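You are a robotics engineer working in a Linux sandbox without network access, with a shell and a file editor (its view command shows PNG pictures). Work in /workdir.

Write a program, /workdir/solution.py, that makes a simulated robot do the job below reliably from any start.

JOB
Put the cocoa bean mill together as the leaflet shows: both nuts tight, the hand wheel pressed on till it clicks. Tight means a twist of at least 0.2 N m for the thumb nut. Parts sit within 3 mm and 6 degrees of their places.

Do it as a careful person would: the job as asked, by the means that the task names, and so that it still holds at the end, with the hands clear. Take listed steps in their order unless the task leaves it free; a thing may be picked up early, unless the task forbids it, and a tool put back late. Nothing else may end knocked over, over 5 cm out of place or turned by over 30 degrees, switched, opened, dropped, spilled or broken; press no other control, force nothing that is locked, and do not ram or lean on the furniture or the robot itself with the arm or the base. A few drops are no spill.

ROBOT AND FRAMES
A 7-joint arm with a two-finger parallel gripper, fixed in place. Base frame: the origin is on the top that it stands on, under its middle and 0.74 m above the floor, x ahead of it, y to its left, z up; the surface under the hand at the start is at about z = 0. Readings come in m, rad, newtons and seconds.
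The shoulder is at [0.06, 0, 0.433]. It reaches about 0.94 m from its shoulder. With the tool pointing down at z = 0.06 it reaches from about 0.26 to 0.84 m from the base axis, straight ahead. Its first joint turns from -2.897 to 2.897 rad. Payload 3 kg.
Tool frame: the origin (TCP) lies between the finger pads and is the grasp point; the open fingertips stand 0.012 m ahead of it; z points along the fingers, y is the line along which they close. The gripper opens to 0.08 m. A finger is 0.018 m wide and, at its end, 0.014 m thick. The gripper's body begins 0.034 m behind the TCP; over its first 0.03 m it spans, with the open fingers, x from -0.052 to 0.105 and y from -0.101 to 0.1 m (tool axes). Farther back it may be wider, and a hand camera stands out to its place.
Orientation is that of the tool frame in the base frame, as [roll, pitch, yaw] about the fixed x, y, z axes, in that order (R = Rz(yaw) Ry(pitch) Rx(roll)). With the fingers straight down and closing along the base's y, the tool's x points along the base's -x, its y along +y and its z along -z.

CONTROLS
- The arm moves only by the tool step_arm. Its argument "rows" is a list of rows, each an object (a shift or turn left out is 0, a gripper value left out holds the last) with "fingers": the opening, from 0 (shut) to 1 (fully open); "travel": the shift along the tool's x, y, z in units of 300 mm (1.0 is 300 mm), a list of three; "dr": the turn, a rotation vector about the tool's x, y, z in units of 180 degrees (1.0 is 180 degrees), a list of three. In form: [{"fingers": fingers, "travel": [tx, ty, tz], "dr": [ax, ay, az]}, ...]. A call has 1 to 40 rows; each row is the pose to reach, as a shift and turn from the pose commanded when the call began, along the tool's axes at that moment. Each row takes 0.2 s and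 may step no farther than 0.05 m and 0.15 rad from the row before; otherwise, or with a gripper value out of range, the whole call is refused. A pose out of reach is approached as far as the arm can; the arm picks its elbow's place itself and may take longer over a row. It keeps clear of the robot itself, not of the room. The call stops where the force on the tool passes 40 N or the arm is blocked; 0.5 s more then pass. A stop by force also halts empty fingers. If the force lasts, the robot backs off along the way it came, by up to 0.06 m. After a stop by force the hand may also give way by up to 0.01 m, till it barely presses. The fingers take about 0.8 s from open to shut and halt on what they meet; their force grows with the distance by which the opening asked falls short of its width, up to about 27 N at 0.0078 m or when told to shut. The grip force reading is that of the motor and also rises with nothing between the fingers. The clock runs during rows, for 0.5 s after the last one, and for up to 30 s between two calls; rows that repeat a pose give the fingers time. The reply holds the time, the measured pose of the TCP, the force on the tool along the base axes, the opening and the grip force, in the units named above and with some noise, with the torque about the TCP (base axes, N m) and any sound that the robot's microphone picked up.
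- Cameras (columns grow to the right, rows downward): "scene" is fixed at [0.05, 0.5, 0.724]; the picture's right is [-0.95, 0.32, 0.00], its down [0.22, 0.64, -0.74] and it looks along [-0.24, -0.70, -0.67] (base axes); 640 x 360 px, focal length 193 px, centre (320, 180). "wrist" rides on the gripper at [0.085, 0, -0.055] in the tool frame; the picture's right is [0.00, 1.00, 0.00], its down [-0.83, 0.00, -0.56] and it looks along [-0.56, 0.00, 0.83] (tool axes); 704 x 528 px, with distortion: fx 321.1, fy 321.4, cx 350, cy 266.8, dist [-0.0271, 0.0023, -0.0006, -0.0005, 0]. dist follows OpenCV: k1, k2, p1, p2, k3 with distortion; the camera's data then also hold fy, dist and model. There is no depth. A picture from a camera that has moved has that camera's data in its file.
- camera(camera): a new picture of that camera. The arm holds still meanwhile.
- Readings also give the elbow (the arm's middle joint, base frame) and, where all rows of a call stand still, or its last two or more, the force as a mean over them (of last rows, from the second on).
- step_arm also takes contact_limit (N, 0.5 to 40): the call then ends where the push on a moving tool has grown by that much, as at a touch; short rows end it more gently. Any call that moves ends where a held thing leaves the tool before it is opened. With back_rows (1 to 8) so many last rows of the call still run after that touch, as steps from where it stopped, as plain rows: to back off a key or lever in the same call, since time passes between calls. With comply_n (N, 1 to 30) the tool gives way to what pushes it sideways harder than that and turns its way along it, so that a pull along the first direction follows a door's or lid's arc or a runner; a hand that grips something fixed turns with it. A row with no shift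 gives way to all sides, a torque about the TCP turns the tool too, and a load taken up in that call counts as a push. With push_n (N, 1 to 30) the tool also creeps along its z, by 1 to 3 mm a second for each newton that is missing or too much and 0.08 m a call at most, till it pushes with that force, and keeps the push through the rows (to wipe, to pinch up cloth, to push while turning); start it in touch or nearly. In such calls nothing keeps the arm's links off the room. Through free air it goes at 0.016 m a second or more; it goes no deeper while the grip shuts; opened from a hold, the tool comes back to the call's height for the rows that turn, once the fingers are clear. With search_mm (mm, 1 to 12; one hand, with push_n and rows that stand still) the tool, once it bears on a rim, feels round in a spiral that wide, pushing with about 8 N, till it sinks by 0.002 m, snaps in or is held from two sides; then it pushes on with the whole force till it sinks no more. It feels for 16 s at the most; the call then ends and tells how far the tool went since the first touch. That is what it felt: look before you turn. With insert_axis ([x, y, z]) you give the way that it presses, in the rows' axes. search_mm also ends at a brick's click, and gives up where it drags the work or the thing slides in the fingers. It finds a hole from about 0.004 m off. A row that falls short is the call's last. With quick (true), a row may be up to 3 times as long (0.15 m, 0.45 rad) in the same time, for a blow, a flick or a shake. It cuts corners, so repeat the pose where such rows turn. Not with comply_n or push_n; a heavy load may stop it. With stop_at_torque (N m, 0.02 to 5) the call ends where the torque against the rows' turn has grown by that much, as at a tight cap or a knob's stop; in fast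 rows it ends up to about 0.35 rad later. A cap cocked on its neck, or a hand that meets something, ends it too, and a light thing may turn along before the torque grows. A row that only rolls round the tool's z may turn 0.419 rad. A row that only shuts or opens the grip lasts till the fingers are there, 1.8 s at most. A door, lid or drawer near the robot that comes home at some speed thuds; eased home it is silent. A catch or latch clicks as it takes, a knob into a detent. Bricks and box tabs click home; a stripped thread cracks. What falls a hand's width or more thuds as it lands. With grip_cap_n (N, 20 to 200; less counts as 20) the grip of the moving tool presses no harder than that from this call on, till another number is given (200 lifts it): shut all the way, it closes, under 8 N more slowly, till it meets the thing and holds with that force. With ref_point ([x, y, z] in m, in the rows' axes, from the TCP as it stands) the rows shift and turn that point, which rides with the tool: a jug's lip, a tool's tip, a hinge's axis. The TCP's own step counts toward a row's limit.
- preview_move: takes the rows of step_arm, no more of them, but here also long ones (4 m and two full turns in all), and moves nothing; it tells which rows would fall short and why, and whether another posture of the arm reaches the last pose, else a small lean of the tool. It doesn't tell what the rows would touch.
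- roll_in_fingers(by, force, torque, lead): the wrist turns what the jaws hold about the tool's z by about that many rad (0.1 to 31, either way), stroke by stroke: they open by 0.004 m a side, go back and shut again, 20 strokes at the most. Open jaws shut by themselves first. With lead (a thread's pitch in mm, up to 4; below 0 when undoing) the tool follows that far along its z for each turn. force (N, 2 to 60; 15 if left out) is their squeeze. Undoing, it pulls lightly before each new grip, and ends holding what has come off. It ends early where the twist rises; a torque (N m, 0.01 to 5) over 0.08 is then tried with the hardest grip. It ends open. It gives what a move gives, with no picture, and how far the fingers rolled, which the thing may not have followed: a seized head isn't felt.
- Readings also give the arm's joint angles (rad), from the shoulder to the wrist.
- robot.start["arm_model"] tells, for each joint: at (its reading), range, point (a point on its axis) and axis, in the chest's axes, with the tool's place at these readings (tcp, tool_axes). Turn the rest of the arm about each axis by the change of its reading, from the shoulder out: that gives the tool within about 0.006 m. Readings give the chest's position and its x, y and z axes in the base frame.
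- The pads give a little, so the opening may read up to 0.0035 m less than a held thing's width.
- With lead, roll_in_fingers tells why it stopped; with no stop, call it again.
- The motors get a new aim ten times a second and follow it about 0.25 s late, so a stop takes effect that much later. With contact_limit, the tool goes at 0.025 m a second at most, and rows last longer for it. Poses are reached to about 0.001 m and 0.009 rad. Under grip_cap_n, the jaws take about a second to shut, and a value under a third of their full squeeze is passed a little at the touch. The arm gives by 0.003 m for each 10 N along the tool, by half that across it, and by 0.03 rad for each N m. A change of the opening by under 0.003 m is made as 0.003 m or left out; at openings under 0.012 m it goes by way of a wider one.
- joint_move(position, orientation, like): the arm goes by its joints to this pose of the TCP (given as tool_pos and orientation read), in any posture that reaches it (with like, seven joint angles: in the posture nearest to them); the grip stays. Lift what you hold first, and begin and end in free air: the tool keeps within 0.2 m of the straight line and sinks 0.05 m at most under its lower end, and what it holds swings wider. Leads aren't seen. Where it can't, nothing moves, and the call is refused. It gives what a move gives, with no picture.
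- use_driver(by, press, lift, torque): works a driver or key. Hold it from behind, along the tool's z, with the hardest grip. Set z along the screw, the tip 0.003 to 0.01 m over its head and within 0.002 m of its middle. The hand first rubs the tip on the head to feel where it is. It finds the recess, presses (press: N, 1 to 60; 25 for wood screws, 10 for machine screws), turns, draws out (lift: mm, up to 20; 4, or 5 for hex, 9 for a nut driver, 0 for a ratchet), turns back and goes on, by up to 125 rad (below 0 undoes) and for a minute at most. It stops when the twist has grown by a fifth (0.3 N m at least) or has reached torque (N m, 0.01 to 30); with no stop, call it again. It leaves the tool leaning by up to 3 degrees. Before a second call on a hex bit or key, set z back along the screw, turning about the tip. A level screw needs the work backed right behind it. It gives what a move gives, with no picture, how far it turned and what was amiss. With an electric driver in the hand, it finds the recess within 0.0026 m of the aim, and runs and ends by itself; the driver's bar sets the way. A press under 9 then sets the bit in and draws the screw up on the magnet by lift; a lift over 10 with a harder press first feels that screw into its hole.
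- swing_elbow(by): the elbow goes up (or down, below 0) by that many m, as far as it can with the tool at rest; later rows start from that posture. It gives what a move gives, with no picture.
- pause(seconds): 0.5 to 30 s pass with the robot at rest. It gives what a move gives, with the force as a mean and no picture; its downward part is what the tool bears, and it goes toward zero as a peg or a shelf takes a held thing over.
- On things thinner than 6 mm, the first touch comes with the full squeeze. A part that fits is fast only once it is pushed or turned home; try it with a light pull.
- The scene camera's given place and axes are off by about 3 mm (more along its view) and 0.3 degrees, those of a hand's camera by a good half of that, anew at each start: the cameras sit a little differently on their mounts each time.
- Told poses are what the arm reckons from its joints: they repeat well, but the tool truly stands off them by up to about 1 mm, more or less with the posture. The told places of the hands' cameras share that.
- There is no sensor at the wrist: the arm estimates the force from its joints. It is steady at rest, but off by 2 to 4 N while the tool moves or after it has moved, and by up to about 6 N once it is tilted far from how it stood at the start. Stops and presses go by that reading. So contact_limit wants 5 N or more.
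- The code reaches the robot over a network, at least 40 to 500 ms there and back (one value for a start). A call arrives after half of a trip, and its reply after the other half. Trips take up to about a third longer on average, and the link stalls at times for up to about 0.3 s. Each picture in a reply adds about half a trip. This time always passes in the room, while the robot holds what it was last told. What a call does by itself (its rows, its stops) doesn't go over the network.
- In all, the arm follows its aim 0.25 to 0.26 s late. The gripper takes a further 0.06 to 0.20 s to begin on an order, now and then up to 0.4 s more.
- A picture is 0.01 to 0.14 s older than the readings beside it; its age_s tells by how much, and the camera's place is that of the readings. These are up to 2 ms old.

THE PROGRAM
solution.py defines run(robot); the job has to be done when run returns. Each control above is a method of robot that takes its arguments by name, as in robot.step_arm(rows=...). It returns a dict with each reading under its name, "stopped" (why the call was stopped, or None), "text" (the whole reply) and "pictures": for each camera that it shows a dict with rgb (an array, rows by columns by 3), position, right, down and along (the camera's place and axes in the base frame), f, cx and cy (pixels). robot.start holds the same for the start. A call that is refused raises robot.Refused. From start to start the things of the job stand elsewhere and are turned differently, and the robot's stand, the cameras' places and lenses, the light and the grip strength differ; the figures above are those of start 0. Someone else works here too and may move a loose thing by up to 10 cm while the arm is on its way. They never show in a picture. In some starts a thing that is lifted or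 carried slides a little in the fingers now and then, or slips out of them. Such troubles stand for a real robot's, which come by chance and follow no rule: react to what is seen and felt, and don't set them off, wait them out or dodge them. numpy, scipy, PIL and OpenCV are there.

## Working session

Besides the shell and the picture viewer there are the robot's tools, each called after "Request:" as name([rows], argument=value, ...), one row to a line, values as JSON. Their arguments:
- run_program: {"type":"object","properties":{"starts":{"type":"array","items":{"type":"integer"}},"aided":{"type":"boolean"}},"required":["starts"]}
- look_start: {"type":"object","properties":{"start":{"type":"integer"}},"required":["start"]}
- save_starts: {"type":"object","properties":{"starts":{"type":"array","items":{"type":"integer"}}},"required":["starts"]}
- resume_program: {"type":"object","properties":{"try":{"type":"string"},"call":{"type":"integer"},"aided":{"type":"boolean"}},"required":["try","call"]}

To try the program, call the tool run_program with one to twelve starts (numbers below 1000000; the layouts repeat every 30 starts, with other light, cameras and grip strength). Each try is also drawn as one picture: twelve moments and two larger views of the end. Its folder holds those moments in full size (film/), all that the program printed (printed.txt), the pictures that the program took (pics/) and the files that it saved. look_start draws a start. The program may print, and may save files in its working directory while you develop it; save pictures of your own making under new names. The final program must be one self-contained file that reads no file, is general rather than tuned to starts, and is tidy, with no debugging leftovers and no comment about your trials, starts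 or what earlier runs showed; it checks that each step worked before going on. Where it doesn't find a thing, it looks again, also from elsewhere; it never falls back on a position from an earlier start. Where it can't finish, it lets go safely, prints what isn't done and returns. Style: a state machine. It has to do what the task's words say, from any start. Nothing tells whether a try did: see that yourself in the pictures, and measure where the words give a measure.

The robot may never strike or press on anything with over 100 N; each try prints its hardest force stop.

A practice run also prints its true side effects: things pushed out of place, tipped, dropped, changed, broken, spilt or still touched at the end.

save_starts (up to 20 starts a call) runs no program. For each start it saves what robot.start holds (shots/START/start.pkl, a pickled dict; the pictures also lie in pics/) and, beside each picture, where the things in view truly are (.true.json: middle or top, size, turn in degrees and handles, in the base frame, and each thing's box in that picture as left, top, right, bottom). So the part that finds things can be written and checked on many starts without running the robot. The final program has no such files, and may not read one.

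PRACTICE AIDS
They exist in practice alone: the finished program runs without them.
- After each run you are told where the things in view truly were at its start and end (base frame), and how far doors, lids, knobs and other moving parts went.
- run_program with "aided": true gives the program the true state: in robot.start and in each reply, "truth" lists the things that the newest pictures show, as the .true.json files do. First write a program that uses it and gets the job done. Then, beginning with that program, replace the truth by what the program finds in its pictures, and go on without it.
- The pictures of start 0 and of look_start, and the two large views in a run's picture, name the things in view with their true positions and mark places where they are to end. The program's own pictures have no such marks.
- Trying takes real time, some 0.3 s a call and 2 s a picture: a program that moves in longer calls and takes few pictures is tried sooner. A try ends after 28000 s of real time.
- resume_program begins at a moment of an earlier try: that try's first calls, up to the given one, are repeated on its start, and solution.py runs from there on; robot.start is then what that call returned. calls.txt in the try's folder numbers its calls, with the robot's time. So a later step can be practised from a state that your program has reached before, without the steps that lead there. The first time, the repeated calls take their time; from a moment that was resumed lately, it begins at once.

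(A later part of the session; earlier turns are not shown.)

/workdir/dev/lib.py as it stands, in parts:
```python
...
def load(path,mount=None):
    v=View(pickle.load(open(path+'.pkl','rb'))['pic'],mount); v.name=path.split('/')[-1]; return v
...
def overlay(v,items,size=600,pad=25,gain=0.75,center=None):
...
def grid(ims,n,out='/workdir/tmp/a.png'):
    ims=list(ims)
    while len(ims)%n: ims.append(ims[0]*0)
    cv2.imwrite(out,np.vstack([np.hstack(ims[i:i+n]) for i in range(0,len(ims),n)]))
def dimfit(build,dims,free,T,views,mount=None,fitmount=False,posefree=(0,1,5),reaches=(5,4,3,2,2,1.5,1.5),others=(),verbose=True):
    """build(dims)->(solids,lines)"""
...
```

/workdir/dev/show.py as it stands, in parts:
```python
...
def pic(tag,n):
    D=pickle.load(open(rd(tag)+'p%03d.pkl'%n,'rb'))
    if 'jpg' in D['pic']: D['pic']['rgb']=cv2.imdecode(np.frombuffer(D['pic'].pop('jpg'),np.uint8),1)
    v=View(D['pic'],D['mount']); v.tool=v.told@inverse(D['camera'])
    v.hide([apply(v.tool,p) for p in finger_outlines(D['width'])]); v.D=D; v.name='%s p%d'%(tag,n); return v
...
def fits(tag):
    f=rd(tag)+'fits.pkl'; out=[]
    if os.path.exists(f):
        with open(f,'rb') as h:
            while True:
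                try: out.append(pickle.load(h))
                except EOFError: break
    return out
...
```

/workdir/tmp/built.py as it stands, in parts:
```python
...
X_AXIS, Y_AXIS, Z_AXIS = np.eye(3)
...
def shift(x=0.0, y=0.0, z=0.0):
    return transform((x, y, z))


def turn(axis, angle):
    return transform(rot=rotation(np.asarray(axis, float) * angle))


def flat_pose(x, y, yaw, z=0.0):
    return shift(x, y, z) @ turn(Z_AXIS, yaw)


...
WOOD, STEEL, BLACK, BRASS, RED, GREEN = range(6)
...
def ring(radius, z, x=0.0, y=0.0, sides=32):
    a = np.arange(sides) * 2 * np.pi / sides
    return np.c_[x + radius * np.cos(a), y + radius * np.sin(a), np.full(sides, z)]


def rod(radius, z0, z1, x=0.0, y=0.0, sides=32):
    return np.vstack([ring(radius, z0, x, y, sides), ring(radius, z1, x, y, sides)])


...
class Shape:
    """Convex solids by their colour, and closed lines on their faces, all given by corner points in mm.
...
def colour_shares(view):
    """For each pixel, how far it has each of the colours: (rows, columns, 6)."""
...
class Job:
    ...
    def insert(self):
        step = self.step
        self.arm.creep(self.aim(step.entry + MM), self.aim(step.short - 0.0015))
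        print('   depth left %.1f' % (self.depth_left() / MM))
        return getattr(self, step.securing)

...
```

View /workdir/tmp/a.png

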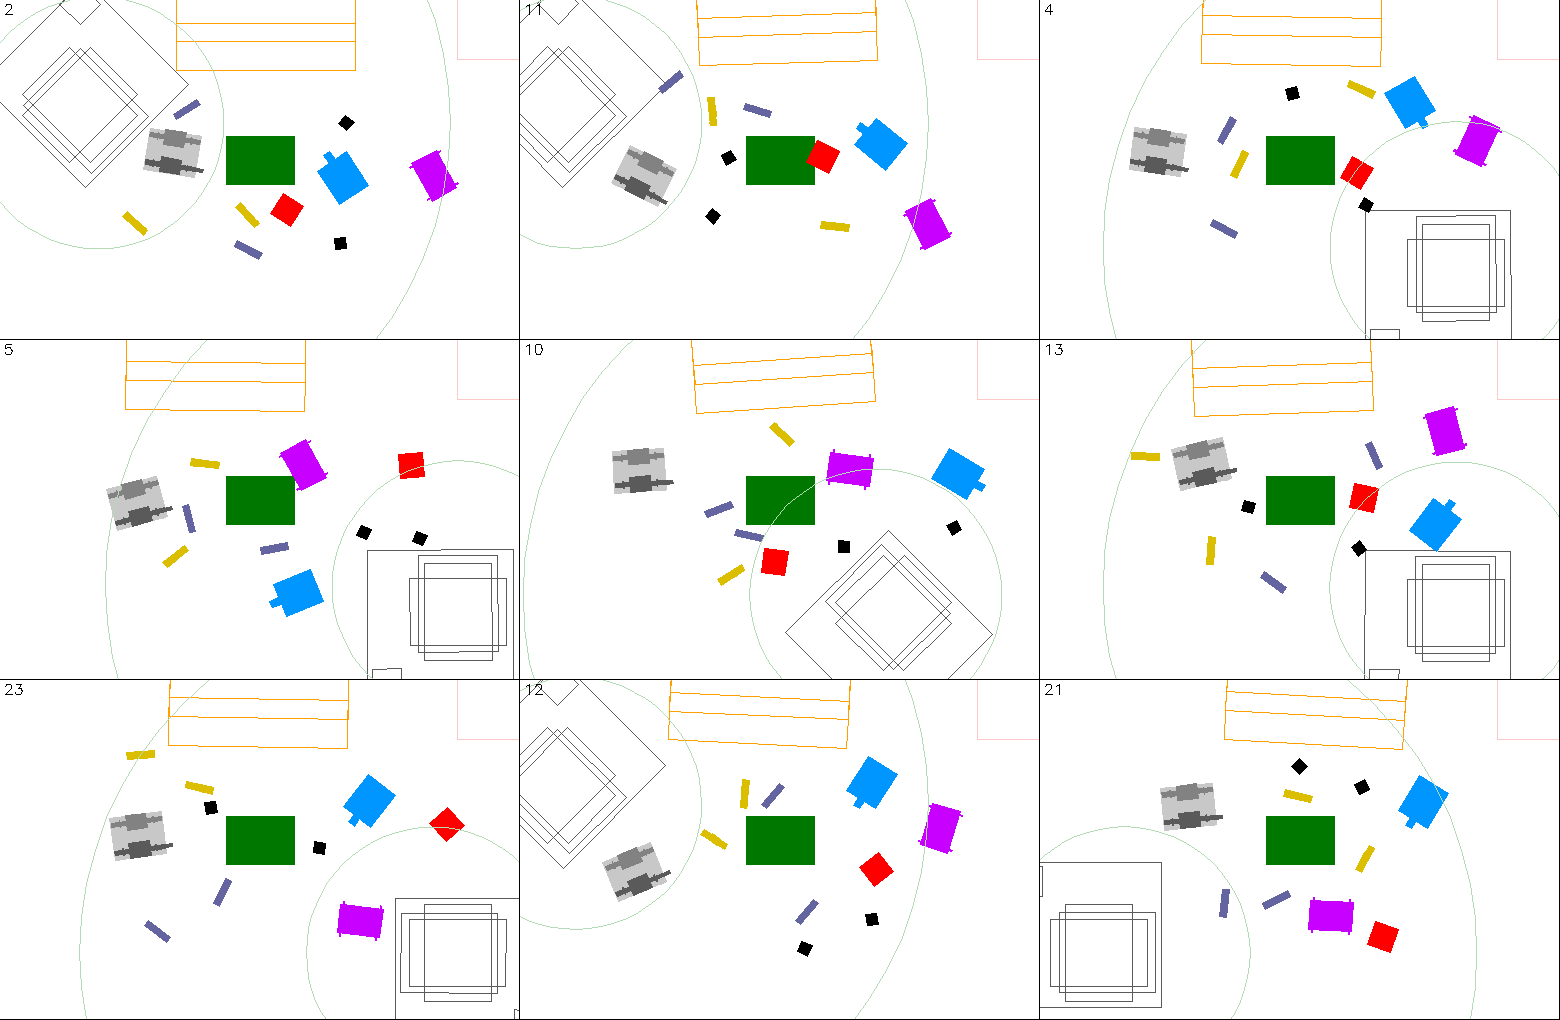

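```bash
cd /workdir && for s in 33 39; do echo == $s; grep -n -B7 -m1 "no way to the mill" runs/020_start$s/log.txt | cut -c1-220; done; for s in 38 39 51; do echo == $s; grep -n -B6 -m1 "not as it was" runs/020_start$s/log.txt | cut -c1-220; done; echo == 46; grep -n -B4 -A2 -E "40 N|force on" runs/020_start46/log.txt | cut -c1-250 | head -20; echo == 47; tail -12 runs/020_start47/log.txt | cut -c1-200; tail -5 runs/020_start47/printed.txt | cut -c1-300
```

```text
== 33
404-[pick] nib pan t=498 #307 real 528 
405-   #308 step_arm {'contact_limit': 8} -> [-418.4  202.2   19.5] F[ 0.2 -0.3  0.5] w29.7 
406-   #309 step_arm  -> [-418.4  202.2   19.6] F[-0.1 -0.3  2.2] w18.0 
407-   #310 step_arm  -> [-418.5  201.    49.2] F[ 1.3 -0.6 -2.1] w18.0 
408-   #311 step_arm  -> [-418.7  202.1  145.2] F[ 1.2  0.1 -1.7] w18.0 
409-   p069 see_held 0.60 n223 at [-57.4   0.5  31.9] moved [ 0.6  0.5 -0.1] rot [-0.1  0.7 -0.2]
410-[carry] nib pan t=505 #312 real 535 
411:[set_down] nib pan t=505 #312 real 535 there is no way to the mill
== 39
397-[pick] nib pan t=431 #297 real 477 
398-   #298 step_arm {'contact_limit': 8} -> [156.  127.4  19.5] F[-1.1 -0.7  0.1] w28.8 
399-   #299 step_arm  -> [155.9 127.5  19.6] F[-0.9 -0.7  0.4] w17.9 
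400-   #300 step_arm  -> [155.8 127.6  50.1] F[-0.2  0.1 -3. ] w17.9 
401-   #301 step_arm  -> [156.9 127.5 144. ] F[-0.4 -0.2 -2.1] w17.9 
402-   p070 see_held 0.62 n219 at [-61.9  -0.   34. ] moved [-4.8 -0.   1.5] rot [-0.1  0.2  0.1]
403-[carry] nib pan t=437 #302 real 484 
404:[set_down] nib pan t=437 #302 real 484 there is no way to the mill
== 38
21-   #22 joint_move  -> [-187.    25.1  142.7] F[1.  1.2 1.1] w27.9 
22-   #23 pause  -> [-187.    25.1  142.7] F[0.8 1.2 1.1] w27.9 
23-   p009 see_thing 0.85 n213 at [-187.2   24.5    0. ] moved [-0.2 -0.3  0. ] rot [0.  0.  0.2]
24-   #25 step_arm {'contact_limit': 10} -> [-187.4   24.5   47.5] F[-0.6  2.3 -0.3] w27.9 
25-   #26 pause  -> [-187.4   24.6   47.7] F[-0.8  2.2 -0.4] w27.9 
26-   p010 see_thing 0.00 n321 at [-187.2   24.5    0. ] moved [0. 0. 0.] rot [ 0.  0. -0.]
27:[back_off] left bearing block t=54 #27 real 50 the way to the part is not as it was
== 39
196-   #149 joint_move  -> [-133.5   56.   140.9] F[ 1.1 -0.5  0.8] w27.7 
197-   #150 pause  -> [-133.    55.9  140.7] F[ 0.6 -1.   0.4] w27.7 
198-   p036 see_thing 0.90 n126 at [-132.5   55.9    0. ] moved [ 0.5 -0.1  0. ] rot [0.  0.  0.8]
199-   #152 step_arm {'contact_limit': 10} -> [-132.4   55.8   46.6] F[1.2 0.6 0. ] w27.7 
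200-   #153 pause  -> [-132.2   55.6   46.4] F[1.3 0.6 0. ] w27.7 
201-   p037 see_thing 0.02 n196 at [-132.    55.7    0. ] moved [ 0.5 -0.2  0. ] rot [0.  0.  0.1]
202:[back_off] left clamp bar t=220 #154 real 254 the way to the part is not as it was
== 51
313-   #247 joint_move  -> [259.3  38.  144.6] F[-1.7  0.3 -1.7] w28.9 
314-   #248 pause  -> [259.2  37.9 144.6] F[-1.9  0.4 -1.7] w28.9 
315-   p060 see_thing 0.67 n474 at [292.2  91.9   0. ] moved [0.8 0.6 0. ] rot [0.  0.  0.2]
316-   #250 step_arm {'contact_limit': 10} -> [260.   37.6  49.2] F[-0.7 -1.4  0.5] w28.9 
317-   #251 pause  -> [260.   37.6  49.3] F[-0.7 -1.4  0.5] w28.9 
318-   p061 see_thing 0.31 n334 at [292.1  90.7   0. ] moved [-0.1 -1.2  0. ] rot [ 0.   0.  -0.4]
319:[back_off] nib pan t=363 #252 real 384 the way to the part is not as it was
== 46
71-   p017 see_held 0.69 n419 at [ 0.4  0.3 17.6] moved [-0.2  0.3 -0.5] rot [-0.1 -0.2  0.1]
72-[set_down] right bearing block t=112 #60 real 112 
73-   #61 joint_move  -> [-139.9 -300.5  182.6] F[ 0.   1.5 -0.6] w65.6 
74-   #62 joint_move  -> [-138.9 -300.3  141.9] F[-1.8  0.4 -0.5] w65.6 
75:   #63 step_arm {'contact_limit': 6} -> [-140.3 -300.3   18.1] F[ 0.   0.2 -1.2] w65.6 stops so far: 1, the hardest at 44 N | stopped in row 26: the force on the tool passed its limit at 44 N (the readings are from after the stop); the commanded p
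76-   #64 step_arm  -> [-140.2 -300.4   18.1] F[-0.2  0.4  0. ] w73.6 stops so far: 1, the hardest at 44 N
77-   #65 step_arm  -> [-140.7 -300.4   47.5] F[-0.9  0.1 -0.7] w73.6 stops so far: 1, the hardest at 44 N
--
142-   #113 pause  -> [ -0.  -18.5 110.9] F[ 0.7  0.9 -4.8] w49.8 stops so far: 1, the hardest at 44 N
143-   p028 see_held 0.67 n354 at [ 0.3  0.3 20.7] moved [ 0. -0.  0.] rot [-0.   0.3 -0.1]
144-   p028 see_mill 0.60 n1290 at [ 0.1  0.1 -0. ] moved [-0.1 -0.   0.1] rot [ 0. -0.  0.]
145-[insert] drive roller t=199 #114 real 208 
146:   #115 step_arm {'contact_limit': 10} -> [ -0.2 -18.2  95.7] F[-0.5 -1.  -3.8] w49.8 stops so far: 1, the hardest at 44 N | stopped in row 4: the force on the tool changed by as much as was asked; the commanded pose now lies on the row's line, a
147-   depth left 0.5
148-[release] drive roller t=202 #115 real 211 
--
218-   #167 pause  -> [-51.4   0.6 129.4] F[-0.3  0.6 -0.3] w15.4 stops so far: 1, the hardest at 44 N
219-   p040 see_held 0.86 n151 at [-0.5  0.3 16.4] moved [-0.7  0.   0.3] rot [ 0.   0.4 -0. ]
220-   p040 see_mill 0.56 n1359 at [ 0.2 -0.3 -0. ] moved [0.  0.1 0.1] rot [-0. -0. -0.]
221-[insert] left clamp bar t=276 #168 real 293 
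== 47
   #268 joint_move  -> [279.1 -99.9 399. ] F[-2.9 -0.2 -0.7] w29.0 
[choose] nib pan t=434 #269 real 452 
[approach] nib pan t=434 #269 real 453 
   #270 step_arm  -> [279.1 -99.8 399.2] F[-3.1 -0.1 -0.4] w29.0 
   #271 joint_move  -> [207.4 -78.1 143.9] F[-0.3 -1.6  1.4] w29.0 
   #272 pause  -> [207.6 -78.  144.4] F[-0.5 -1.8  1.4] w29.0 
   p067 see_thing 0.77 n327 at [ 247.4 -122.6    0. ] moved [0.3 0.3 0. ] rot [0.  0.  0.1]
   #274 step_arm {'contact_limit': 10} -> [208.5 -76.8  50.1] F[-1.6 -0.5  0.9] w29.0 
   #275 pause  -> [208.3 -76.8  50. ] F[-1.6 -0.5  0.8] w29.0 
   p068 see_thing 0.67 n579 at [ 247.2 -122.6    0. ] moved [-0.1 -0.   0. ] rot [0. 0. 0.]
[pick] nib pan t=447 #276 real 462 
   #277 step_arm {'contact_limit': 8} -> [208.3 -77.2  26.4] F[-1.2 -0.4  0.5] w29.0 stopped in row 7: the force on the tool changed by as much as was asked; the commanded pose now lies on the row's l
[choose] drive roller t=140 #82 real 140 DROP bearing block at [ 51.7   0.5 139. ] picked [-243.2  -33.4    0. ] -> ('[-123.8 -109.6    8. ]', 90)
[choose] hand wheel t=301 #196 real 303 DROP clamp bar at [ 50.9  -0.9 140.2] picked [-74.5  92.9   0. ] -> ('[-108.6  201.4    8. ]', 90)
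[back_off] nib pan t=423 #261 real 441 the fingers met something
[pick] nib pan t=447 #276 real 462 
```

```bash
cd /workdir && grep -h -B1 "depth left" runs/020_*/log.txt runs/019_*/printed.txt 2>/dev/null | grep -v "^--" | paste - - | awk '{ $1=""; print }' | sed -e 's/step_arm//; s/{.contact_limit.: 10}//; s/the commanded pose is now the measured one//' | cut -c1-190 | awk '{d=$NF; if (d>1.5 || d<-3) print}' | head -40; grep -h "depth left" runs/020_*/log.txt | wc -l
```

```text
   -> [-50.6 -0.6 80.2] F[-0.8 -1.2 0. ] w15.7 stopped in row 12: the force on the tool changed by as much as was asked; the commanded pose now lies on the row's line, as far along as the to
   -> [ 51.8 0.2 109.5] F[-0.2 -0.4 0.1] w15.7 stopped in row 8: the force on the tool changed by as much as was asked; the commanded pose now lies on the row's line, as far along as the too
   -> [-50.1 0.1 82.4] F[ 0.9 -1.2 1.9] w15.8 stopped in row 12: the force on the tool changed by as much as was asked; the commanded pose now lies on the row's line, as far along as the too
   -> [ 52. 0.3 108.7] F[ 0.3 -0.3 1.5] w15.8 stopped in row 8: the force on the tool changed by as much as was asked; the commanded pose now lies on the row's line, as far along as the tool
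   -> [-51.1 -0.1 81.1] F[-3.3 -0.2 2.6] w15.8 stopped in row 12: the force on the tool changed by as much as was asked; the commanded pose now lies on the row's line, as far along as the to
   -> [ 0.1 -18.5 96.4] F[ 0.3 -0.9 -5. ] w49.9 stopped in row 4: the force on the tool changed by as much as was asked; the commanded pose now lies on the row's line, as far along as the to
   -> [ 50.8 -0.6 108.1] F[ 0.6 -0.6 -1.1] w15.6 stopped in row 8: the force on the tool changed by as much as was asked; the commanded pose now lies on the row's line, as far along as the t
   -> [ 0.2 -99.7 26. ] F[ 0.3 1. -2.5] w18.0 depth left 38.8
   -> [-50.4 0.4 79.6] F[0. 2.5 0.7] w15.8 stopped in row 12: the force on the tool changed by as much as was asked; the commanded pose now lies on the row's line, as far along as the tool g
   -> [ 52. 1. 109.] F[-1.2 1.3 -1. ] w15.8 stopped in row 7: the force on the tool changed by as much as was asked; the commanded pose now lies on the row's line, as far along as the tool g
   -> [ 98.4 -17.4 70.9] F[0.4 1.5 0.1] w57.2 stopped in row 4: the force on the tool changed by as much as was asked; the commanded pose now lies on the row's line, as far along as the tool
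  {'push_n': 28, 'search_mm': 3, 'insert_axis': [0.398, 0.008, 0.917]} -> [ 84.4 -20.2 75.9] F[ 5. 2. -0.8] w57.2 the tool went since the first touch: [-0.0139, -0.003, 0.0049] | heard: snap
   -> [ 0.4 -103.3 25.5] F[-0.2 0.6 -0.6] w18.0 depth left 39.3
   -> [-51.3 -0.1 80.2] F[ 0.2 -0.8 -0.1] w15.7 stopped in row 12: the force on the tool changed by as much as was asked; the commanded pose now lies on the row's line, as far along as the t
   -> [50.8 0.9 80.2] F[-0.7 0.7 1.6] w16.0 stopped in row 12: the force on the tool changed by as much as was asked; the commanded pose now lies on the row's line, as far along as the tool 
   -> [ -0.5 -18.6 96.4] F[ 1.9 -1.9 -3.2] w49.8 stopped in row 4: the force on the tool changed by as much as was asked; the commanded pose now lies on the row's line, as far along as the t
   -> [ 0. 18.2 96.3] F[-0.1 0.3 -2.1] w49.8 stopped in row 4: the force on the tool changed by as much as was asked; the commanded pose now lies on the row's line, as far along as the tool 
   -> [51.6 0.5 96.3] F[ 1.6 -0.1 -1.2] w15.4 stopped in row 8: the force on the tool changed by as much as was asked; the commanded pose now lies on the row's line, as far along as the tool
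   -> [ -0.2 -18.2 95.7] F[-0.5 -1. -3.8] w49.8 stops so far: 1, the hardest at 44 N | stopped in row 4: the force on the tool changed by as much as was asked; the commanded pose now lies on
   -> [-50.4 -0.7 107.1] F[-1.9 1.1 0.8] w15.4 stops so far: 1, the hardest at 44 N | stopped in row 8: the force on the tool changed by as much as was asked; the commanded pose now lies on 
   -> [ 51.9 0.2 108.1] F[-1.4 -0.3 -0.9] w15.4 stops so far: 1, the hardest at 44 N | stopped in row 8: the force on the tool changed by as much as was asked; the commanded pose now lies on
   -> [ 0.2 -102.3 25.4] F[-0.4 0.9 -1. ] w18.0 stops so far: 1, the hardest at 44 N depth left 39.3
   -> [ 0.3 18.2 95.8] F[ 0.5 2. -1.3] w49.8 stopped in row 4: the force on the tool changed by as much as was asked; the commanded pose now lies on the row's line, as far along as the tool 
   -> [ 97.7 -18. 74.3] F[ 2.1 -1.2 -1.6] w57.6 stopped in row 5: the force on the tool changed by as much as was asked; the commanded pose now lies on the row's line, as far along as the to
  {'push_n': 28, 'search_mm': 3, 'insert_axis': [-0.724, -0.008, 0.69]} -> [ 97.3 -18.1 77.1] F[11.2 -1.1 -3. ] w57.6 the tool went since the first touch: [-0.0001, 0.0001, 0.0022] depth lef
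   -> [ 0.1 0.5 149.2] F[ 1.3 -0.4 -0.4] w12.0 stopped in row 11: the force on the tool changed by as much as was asked; the commanded pose now lies on the row's line, as far along as the to
   -> [-51.5 -0.5 79.6] F[0.7 0.2 2. ] w16.0 stopped in row 12: the force on the tool changed by as much as was asked; the commanded pose now lies on the row's line, as far along as the tool
   -> [ 0.5 -18.7 95.5] F[ 0.9 -0.1 -3.7] w49.9 stopped in row 4: the force on the tool changed by as much as was asked; the commanded pose now lies on the row's line, as far along as the to
   -> [51.6 0.5 95.6] F[0.5 0.3 0.4] w15.6 stopped in row 8: the force on the tool changed by as much as was asked; the commanded pose now lies on the row's line, as far along as the tool go
   -> [ 0.2 -102.1 23.9] F[ 0.2 -1.3 1.8] w17.9 depth left 39.3
   -> [-50.8 1.1 79.3] F[-0.3 -2.6 -0.6] w15.9 stopped in row 12: the force on the tool changed by as much as was asked; the commanded pose now lies on the row's line, as far along as the to
   -> [ -0. -16.7 96.1] F[-0.1 -3.1 -5.3] w49.9 stopped in row 4: the force on the tool changed by as much as was asked; the commanded pose now lies on the row's line, as far along as the to
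   -> [ 0.4 19.5 95.9] F[-0.3 -1.2 -3.9] w49.9 stopped in row 4: the force on the tool changed by as much as was asked; the commanded pose now lies on the row's line, as far along as the too
   -> [-51.4 -0.1 96.8] F[-0.9 -2.2 0.4] w15.5 stopped in row 8: the force on the tool changed by as much as was asked; the commanded pose now lies on the row's line, as far along as the too
   -> [ -0.9 0. 149.2] F[ 0.5 -0.3 -2.5] w11.8 stopped in row 11: the force on the tool changed by as much as was asked; the commanded pose now lies on the row's line, as far along as the to
   -> [ -0.7 -170. 25.9] F[-1.2 -3.5 -0.5] w17.9 stopped in row 4: the force on the tool changed by as much as was asked; the commanded pose now lies on the row's line, as far along as the t
68
```

```bash
cd /workdir && export OMP_NUM_THREADS=1 OPENBLAS_NUM_THREADS=1 && grep -n -E "p0[0-9]+ " runs/020_start50/log.txt | sed -n 44,52p | cut -c1-120; python3 - <<'EOF'
import sys; sys.path.insert(0,'dev')
from show import *
ims=[]
for tag,n in (('020_50',53),('020_50',54),('020_50',58),('020_50',59),('020_50',60),('019_0',73),('019_0',74),('020_38',54)):
    try: v=pic(tag,n)
    except Exception as e: print(e); continue
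    sh=colour_shares(v)[...,RED]>0.6
    k,lab,st,c=cv2.connectedComponentsWithStats(sh.astype(np.uint8))
    i=1+st[1:,4].argmax(); x,y,w,h,_=st[i]; s=max(w,h)*0.65; cx,cy=x+w/2,y+h/2
    M=np.array([[200/s,0,200-200/s*cx],[0,200/s,200-200/s*cy]])
    im=cv2.warpAffine(v.rgb[...,::-1].copy(),M,(400,400),flags=cv2.INTER_CUBIC); cv2.putText(im,v.name,(3,14),0,0.5,(0,255,255),1); ims.append(im)
grid(ims,4)
EOF
```

```text
225:   p041 see_held 0.86 n234 at [ 3.8  0.2 16.7] moved [-1.   0.2  0.5] rot [-0.  -0.9  0. ]
238:   p042 see_thing 0.93 n124 at [-139.  -299.1    0. ] moved [1.5 0.7 0. ] rot [0.  0.  0.3]
241:   p043 see_thing 0.85 n194 at [-139.1 -299.3    0. ] moved [-0.1 -0.2  0. ] rot [0.  0.  0.1]
247:   p044 see_held 0.97 n129 at [-1.2  0.2 16.8] moved [-1.3  0.2  0.9] rot [-0.1 -0.4  0.2]
255:   p045 see_held 0.70 n148 at [-0.3  0.3 16.2] moved [ 0.9  0.1 -0.6] rot [-0.1  0.2  0. ]
256:   p045 see_mill 0.60 n1283 at [-0.   0.3  0.1] moved [-0.   0.3  0.1] rot [-0.1  0.1 -0. ]
259:   p046 see_held 0.74 n148 at [-0.2  0.3 16.1] moved [ 0.1  0.1 -0.1] rot [-0.1  0.  -0.1]
260:   p046 see_mill 0.59 n1300 at [-0.2  0.2  0.2] moved [-0.2 -0.1  0. ] rot [-0.   0.1  0. ]
270:   p047 check 0.89 n155 at [51.3  0.3 80.2] moved [ 0.1 -0.2  0.8] rot [-0.5 -0.3 -0. ]
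```

View /workdir/tmp/a.png

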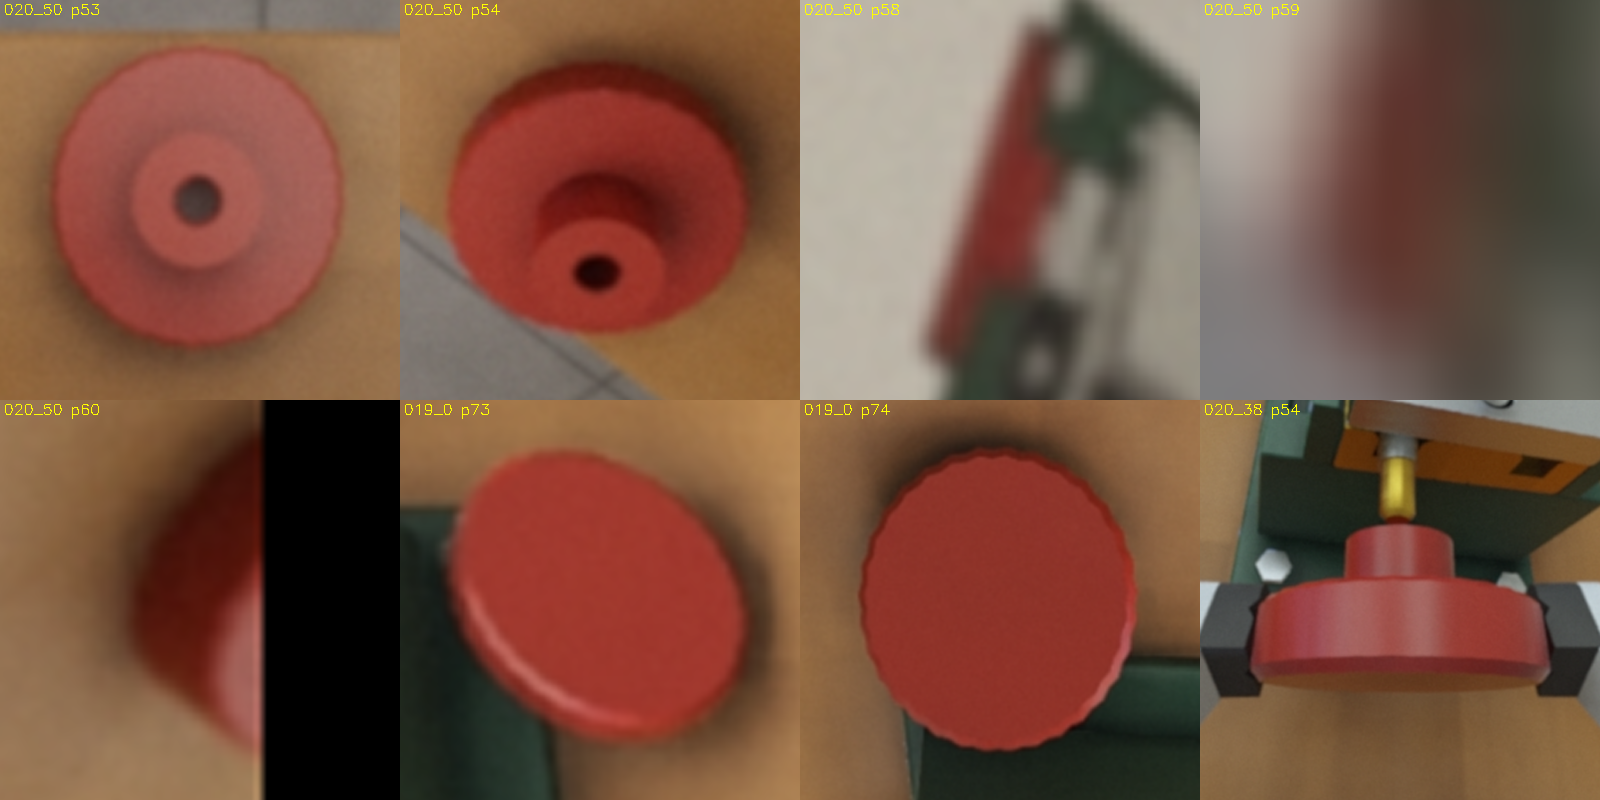

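```bash
cd /workdir && export OMP_NUM_THREADS=1 OPENBLAS_NUM_THREADS=1 && cat > tmp/t.py <<'EOF'
import sys; sys.path.insert(0,'dev')
from show import *
def build(d):
    return [np.vstack([ring(d['R'],d['z0'],sides=48),ring(d['R'],d['z1'],sides=48),ring(d['rt'],d['top'],sides=48)]),rod(d['rh'],0,d['z0'])],[ring(d['rb'],0,sides=20)]
D=dict(R=28.7,z0=16,z1=27,rt=27,top=29,rh=11,rb=4.1)
V=[pic('020_50',n) for n in (53,54,55,56)]
t=[t for t in V[0].D['truth'] if 'wheel' in t['name']][0]; print(t)
T=flat_pose(*t['centre'][:2],0)@shift(z=0.029)@turn(X_AXIS,np.pi)
d,T,_=dimfit(build,D,['R','z0','z1','rt','rh','rb'],T,V,mount=V[0].D['mount'],posefree=(0,1,2))
sh=Shape({RED:build(d)[0]},build(d)[1]); ims=[overlay(v,[(sh,T)],400) for v in V]
import re
for tag in ('020_38','020_33','020_36','020_46','020_39'):
    F=[(i,p,w) for i,k,p,w in fits(tag) if k=='hand wheel']
    V=[pic(tag,i) for i,p,w in F if w=='see_thing'][:2]; T=[p for i,p,w in F if w=='see_thing'][1]
    d2,T,_=dimfit(build,d,['R','z0','z1','rt'],T,V,mount=V[0].D['mount'],posefree=(0,1))
    L=[(i,p) for i,p,w in F if w=='see_held'][-1]; v=pic(tag,L[0])
    d3,T3,_=dimfit(build,d,['z0','z1','rt','top','rh'],L[1],[v],mount=v.D['mount'],posefree=(0,1,2,3,4))
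    if len(ims)<12: ims+=[overlay(V[1],[(Shape({RED:build(d2)[0]}),T)],400),overlay(v,[(Shape({RED:build(d3)[0]}),T3)],400)]
grid(ims,4)
EOF
python3 tmp/t.py
```

```text
{'name': 'hand wheel', 'centre': [0.328, 0.468, 0.015], 'size': [0.058, 0.058, 0.029], 'yaw': 54.0, 'tilt': 180, 'foot_top_z': [0.0, 0.029]}
inl 0.63 rms 0.20 pose [0.3287 0.4684 0.0289] [180.   0.   0.] mount [-0.3893 -1.3287  1.4496] [-0.0979 -0.0727 -0.031 ] {'R': 28.78, 'z0': 15.86, 'z1': 26.82, 'rt': 27.0, 'rh': 11.93, 'rb': 4.1}
inl 0.55 rms 0.23 pose [0.4136 0.1466 0.    ] [0.     0.     2.5459] mount [-1.6172  0.3107 -0.6635] [ 0.0314 -0.0209  0.0367] {'R': 28.78, 'z0': 15.66, 'z1': 26.74, 'rt': 26.94}
inl 0.69 rms 0.15 pose [0.5125 0.2508 0.0703] [81.0338 63.0381 79.5827] mount [-1.6172  0.3107 -0.6635] [ 0.0314 -0.0209  0.0367] {'z0': 15.27, 'z1': 27.17, 'rt': 26.75, 'top': 29.14, 'rh': 12.29}
inl 0.69 rms 0.20 pose [0.6429 0.2404 0.    ] [0.     0.     1.9898] mount [ 2.9318 -0.1498  0.1122] [-0.0239  0.0462  0.0275] {'R': 28.67, 'z0': 15.86, 'z1': 27.29, 'rt': 26.77}
inl 0.52 rms 0.24 pose [0.5633 0.2495 0.0767] [-81.9099  63.2108 -78.7657] mount [ 2.9318 -0.1498  0.1122] [-0.0239  0.0462  0.0275] {'z0': 15.86, 'z1': 26.91, 'rt': 26.84, 'top': 28.53, 'rh': 11.93}
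inl 0.62 rms 0.23 pose [0.6306 0.2392 0.    ] [0.     0.     9.0437] mount [ 0.435  -0.5211 -0.689 ] [-0.0066 -0.1585 -0.0998] {'R': 28.8, 'z0': 15.86, 'z1': 27.12, 'rt': 26.89}
inl 0.55 rms 0.25 pose [0.5641 0.2485 0.0756] [-79.4672  60.4486 -80.3406] mount [ 0.435  -0.5211 -0.689 ] [-0.0066 -0.1585 -0.0998] {'z0': 15.86, 'z1': 27.01, 'rt': 26.66, 'top': 28.97, 'rh': 11.93}
inl 0.59 rms 0.25 pose [0.8286 0.3354 0.    ] [0.     0.     7.5787] mount [0.1278 0.207  2.2324] [-0.0518  0.053   0.0462] {'R': 29.4, 'z0': 15.86, 'z1': 23.72, 'rt': 27.42}
inl 0.50 rms 0.25 pose [0.6137 0.2488 0.0757] [-59.0193  76.4466 -57.0797] mount [0.1278 0.207  2.2324] [-0.0518  0.053   0.0462] {'z0': 15.86, 'z1': 26.77, 'rt': 26.69, 'top': 29.02, 'rh': 11.93}
inl 0.63 rms 0.22 pose [0.3359 0.313  0.    ] [ 0.      0.     -9.3549] mount [-0.6782  0.7453  2.56  ] [-0.0547 -0.0447  0.0021] {'R': 28.68, 'z0': 15.8, 'z1': 26.88, 'rt': 26.66}
inl 0.89 rms 0.17 pose [0.3797 0.0982 0.0714] [ 91.5316 -24.7902 -46.6588] mount [-0.6782  0.7453  2.56  ] [-0.0547 -0.0447  0.0021] {'z0': 15.56, 'z1': 27.44, 'rt': 27.26, 'top': 29.72, 'rh': 12.41}
```

View /workdir/tmp/a.png

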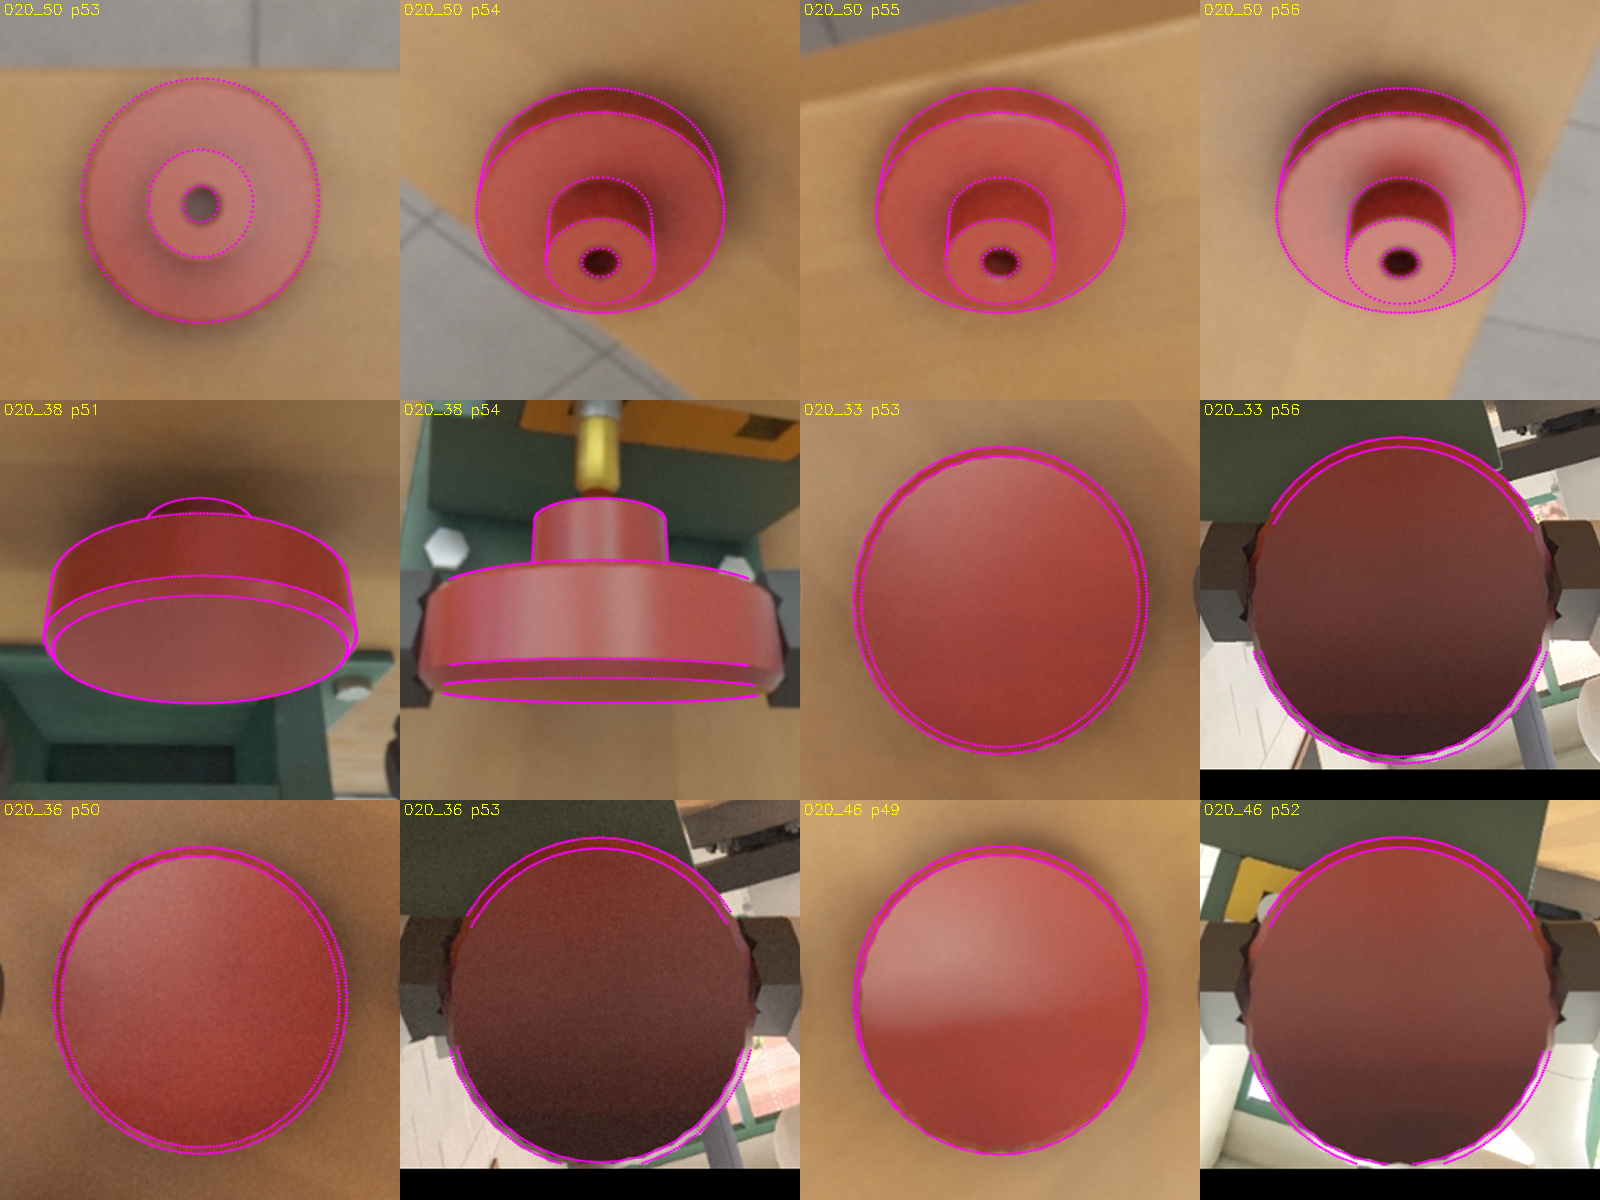

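```bash
cd /workdir && export OMP_NUM_THREADS=1 OPENBLAS_NUM_THREADS=1 && python3 - <<'EOF'
import glob,pickle,numpy as np
np.set_printoptions(suppress=True,precision=1)
for d in sorted(glob.glob('runs/019_*'))+sorted(glob.glob('runs/018_*')):
    files=sorted(glob.glob(d+'/p[0-9]*.pkl')); Ds=[pickle.load(open(f,'rb')) for f in files[-25:]]
    M=Ds[-1]['mill']; Mi=np.linalg.inv(M); last={}
    for D in Ds:
        for t in D['truth'] or []:
            p=(Mi[:3,:3]@np.array(t['centre'])+Mi[:3,3])*1000
            if abs(p[0])<90 and abs(p[1])<60 and p[2]<125: last[(t['name'],p[0]>20 if 'roller' not in t['name'] else 0)]=(p,round((t['yaw']-np.degrees(np.arctan2(M[1,0],M[0,0]))+45)%90-45,1),t['tilt'])
    print(d,'; '.join('%s %s y%s t%s'%(k[0].split()[-1] if 'roller' not in k[0] else k[0],*v) for k,v in sorted(last.items())))
EOF
grep -B12 -A3 -- "-170" runs/020_start51/log.txt | cut -c1-170 | tail -18
```

```text
runs/019_start0 block [-51.8   0.1  71. ] y0.0 t0; block [51.5  0.2 71. ] y0.0 t0; bar [51.5  0.2 86. ] y0.0 t0; drive roller [  9.  -18.2  75. ] y0.0 t90; idle roller [-0.2 19.2 75. ] y0.0 t90; nut [-51.1   0.8 103. ] y36.0 t0; nut [51.5  0.2 99. ] y-2.0 t0
runs/019_start12 block [-50.3   0.8  71. ] y0.2 t0; block [52.2  0.4 71. ] y-1.8 t0; bar [-50.3   0.8  86. ] y1.2 t0; drive roller [  9.9 -18.2  75. ] y0.2 t90; idle roller [ 2.  19.3 75. ] y0.2 t90
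runs/019_start3 block [-51.1  -0.3  71. ] y0.0 t0; block [51.9 -0.2 71. ] y0.0 t0; bar [-51.1  -0.3  86. ] y0.0 t0; bar [50.9 -0.2 86. ] y0.0 t0; drive roller [  8.9 -19.3  74. ] y0.0 t90; wheel [ 77.9 -19.2  74. ] y0.0 t90; idle roller [-0.1 18.7 74. ] y0.0 t90; nut [-51.1  -0.3  99. ] y-31.0 t0; nut [50.9 -0.2 99. ] y-31.0 t0
runs/019_start9 
runs/018_start12 block [-51.1  -0.   71. ] y0.2 t0; block [51.4  1.1 71. ] y0.2 t0; bar [52.1  0.3 86. ] y0.2 t0; drive roller [  9.1 -18.9  75. ] y0.2 t90; idle roller [-0.2 18.6 75. ] y0.2 t90; nut [-50.4   0.7  99. ] y-40.8 t0
   #274 step_arm {'contact_limit': 10} -> [  -0.1 -180.2   25.1] F[-1.3 -1.8 -1.9] w17.9 
[line_up] nib pan t=404 #274 real 424 
   #275 step_arm {'contact_limit': 10} -> [   0.4 -180.9   25.8] F[-1.3 -1.3 -1.5] w17.9 
   #276 pause  -> [   0.3 -180.8   25.7] F[-1.2 -1.2 -1.5] w17.9 
   p068 see_held 0.62 n212 at [-61.2  -0.2  33.9] moved [-3.6 -0.3  1.2] rot [0.2 0.3 0. ]
   p068 see_mill 0.92 n58 at [-0.2 -0.  -0.2] moved [-0.2 -0.  -0.2] rot [ 0.  0. -0.]
   #278 step_arm {'contact_limit': 10} -> [   0.3 -175.    24.9] F[-0.4 -1.6 -2.3] w17.9 
   #279 pause  -> [   0.4 -175.1   25. ] F[-0.5 -1.6 -2.2] w17.9 
   p069 see_held 0.68 n213 at [-62.6  -0.8  34.8] moved [-1.4 -0.6  0.9] rot [ 0.2 -0.4  0.1]
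   p069 see_mill 0.95 n61 at [-0.3 -0.  -0.3] moved [-0.2  0.  -0.1] rot [0. 0. 0.]
[insert] nib pan t=408 #280 real 431 
   #281 step_arm {'contact_limit': 10} -> [  -0.7 -170.    25.9] F[-1.2 -3.5 -0.5] w17.9 stopped in row 4: the force on the tool changed by as much as was asked; the comm
   depth left 102.4
[leave_halfway] nib pan t=410 #281 real 433 
   #282 step_arm  -> [  -0.8 -170.1   25.9] F[-1.1 -2.1  0.6] w22.0 
   #283 step_arm  -> [  -0.7 -179.8   26.7] F[-0.7 -2.  -0.3] w22.0 
   #284 step_arm  -> [   0.5 -180.1  144.7] F[-0.1  0.2 -1.5] w22.0 
[push_home] nib pan t=413 #284 real 436 
```

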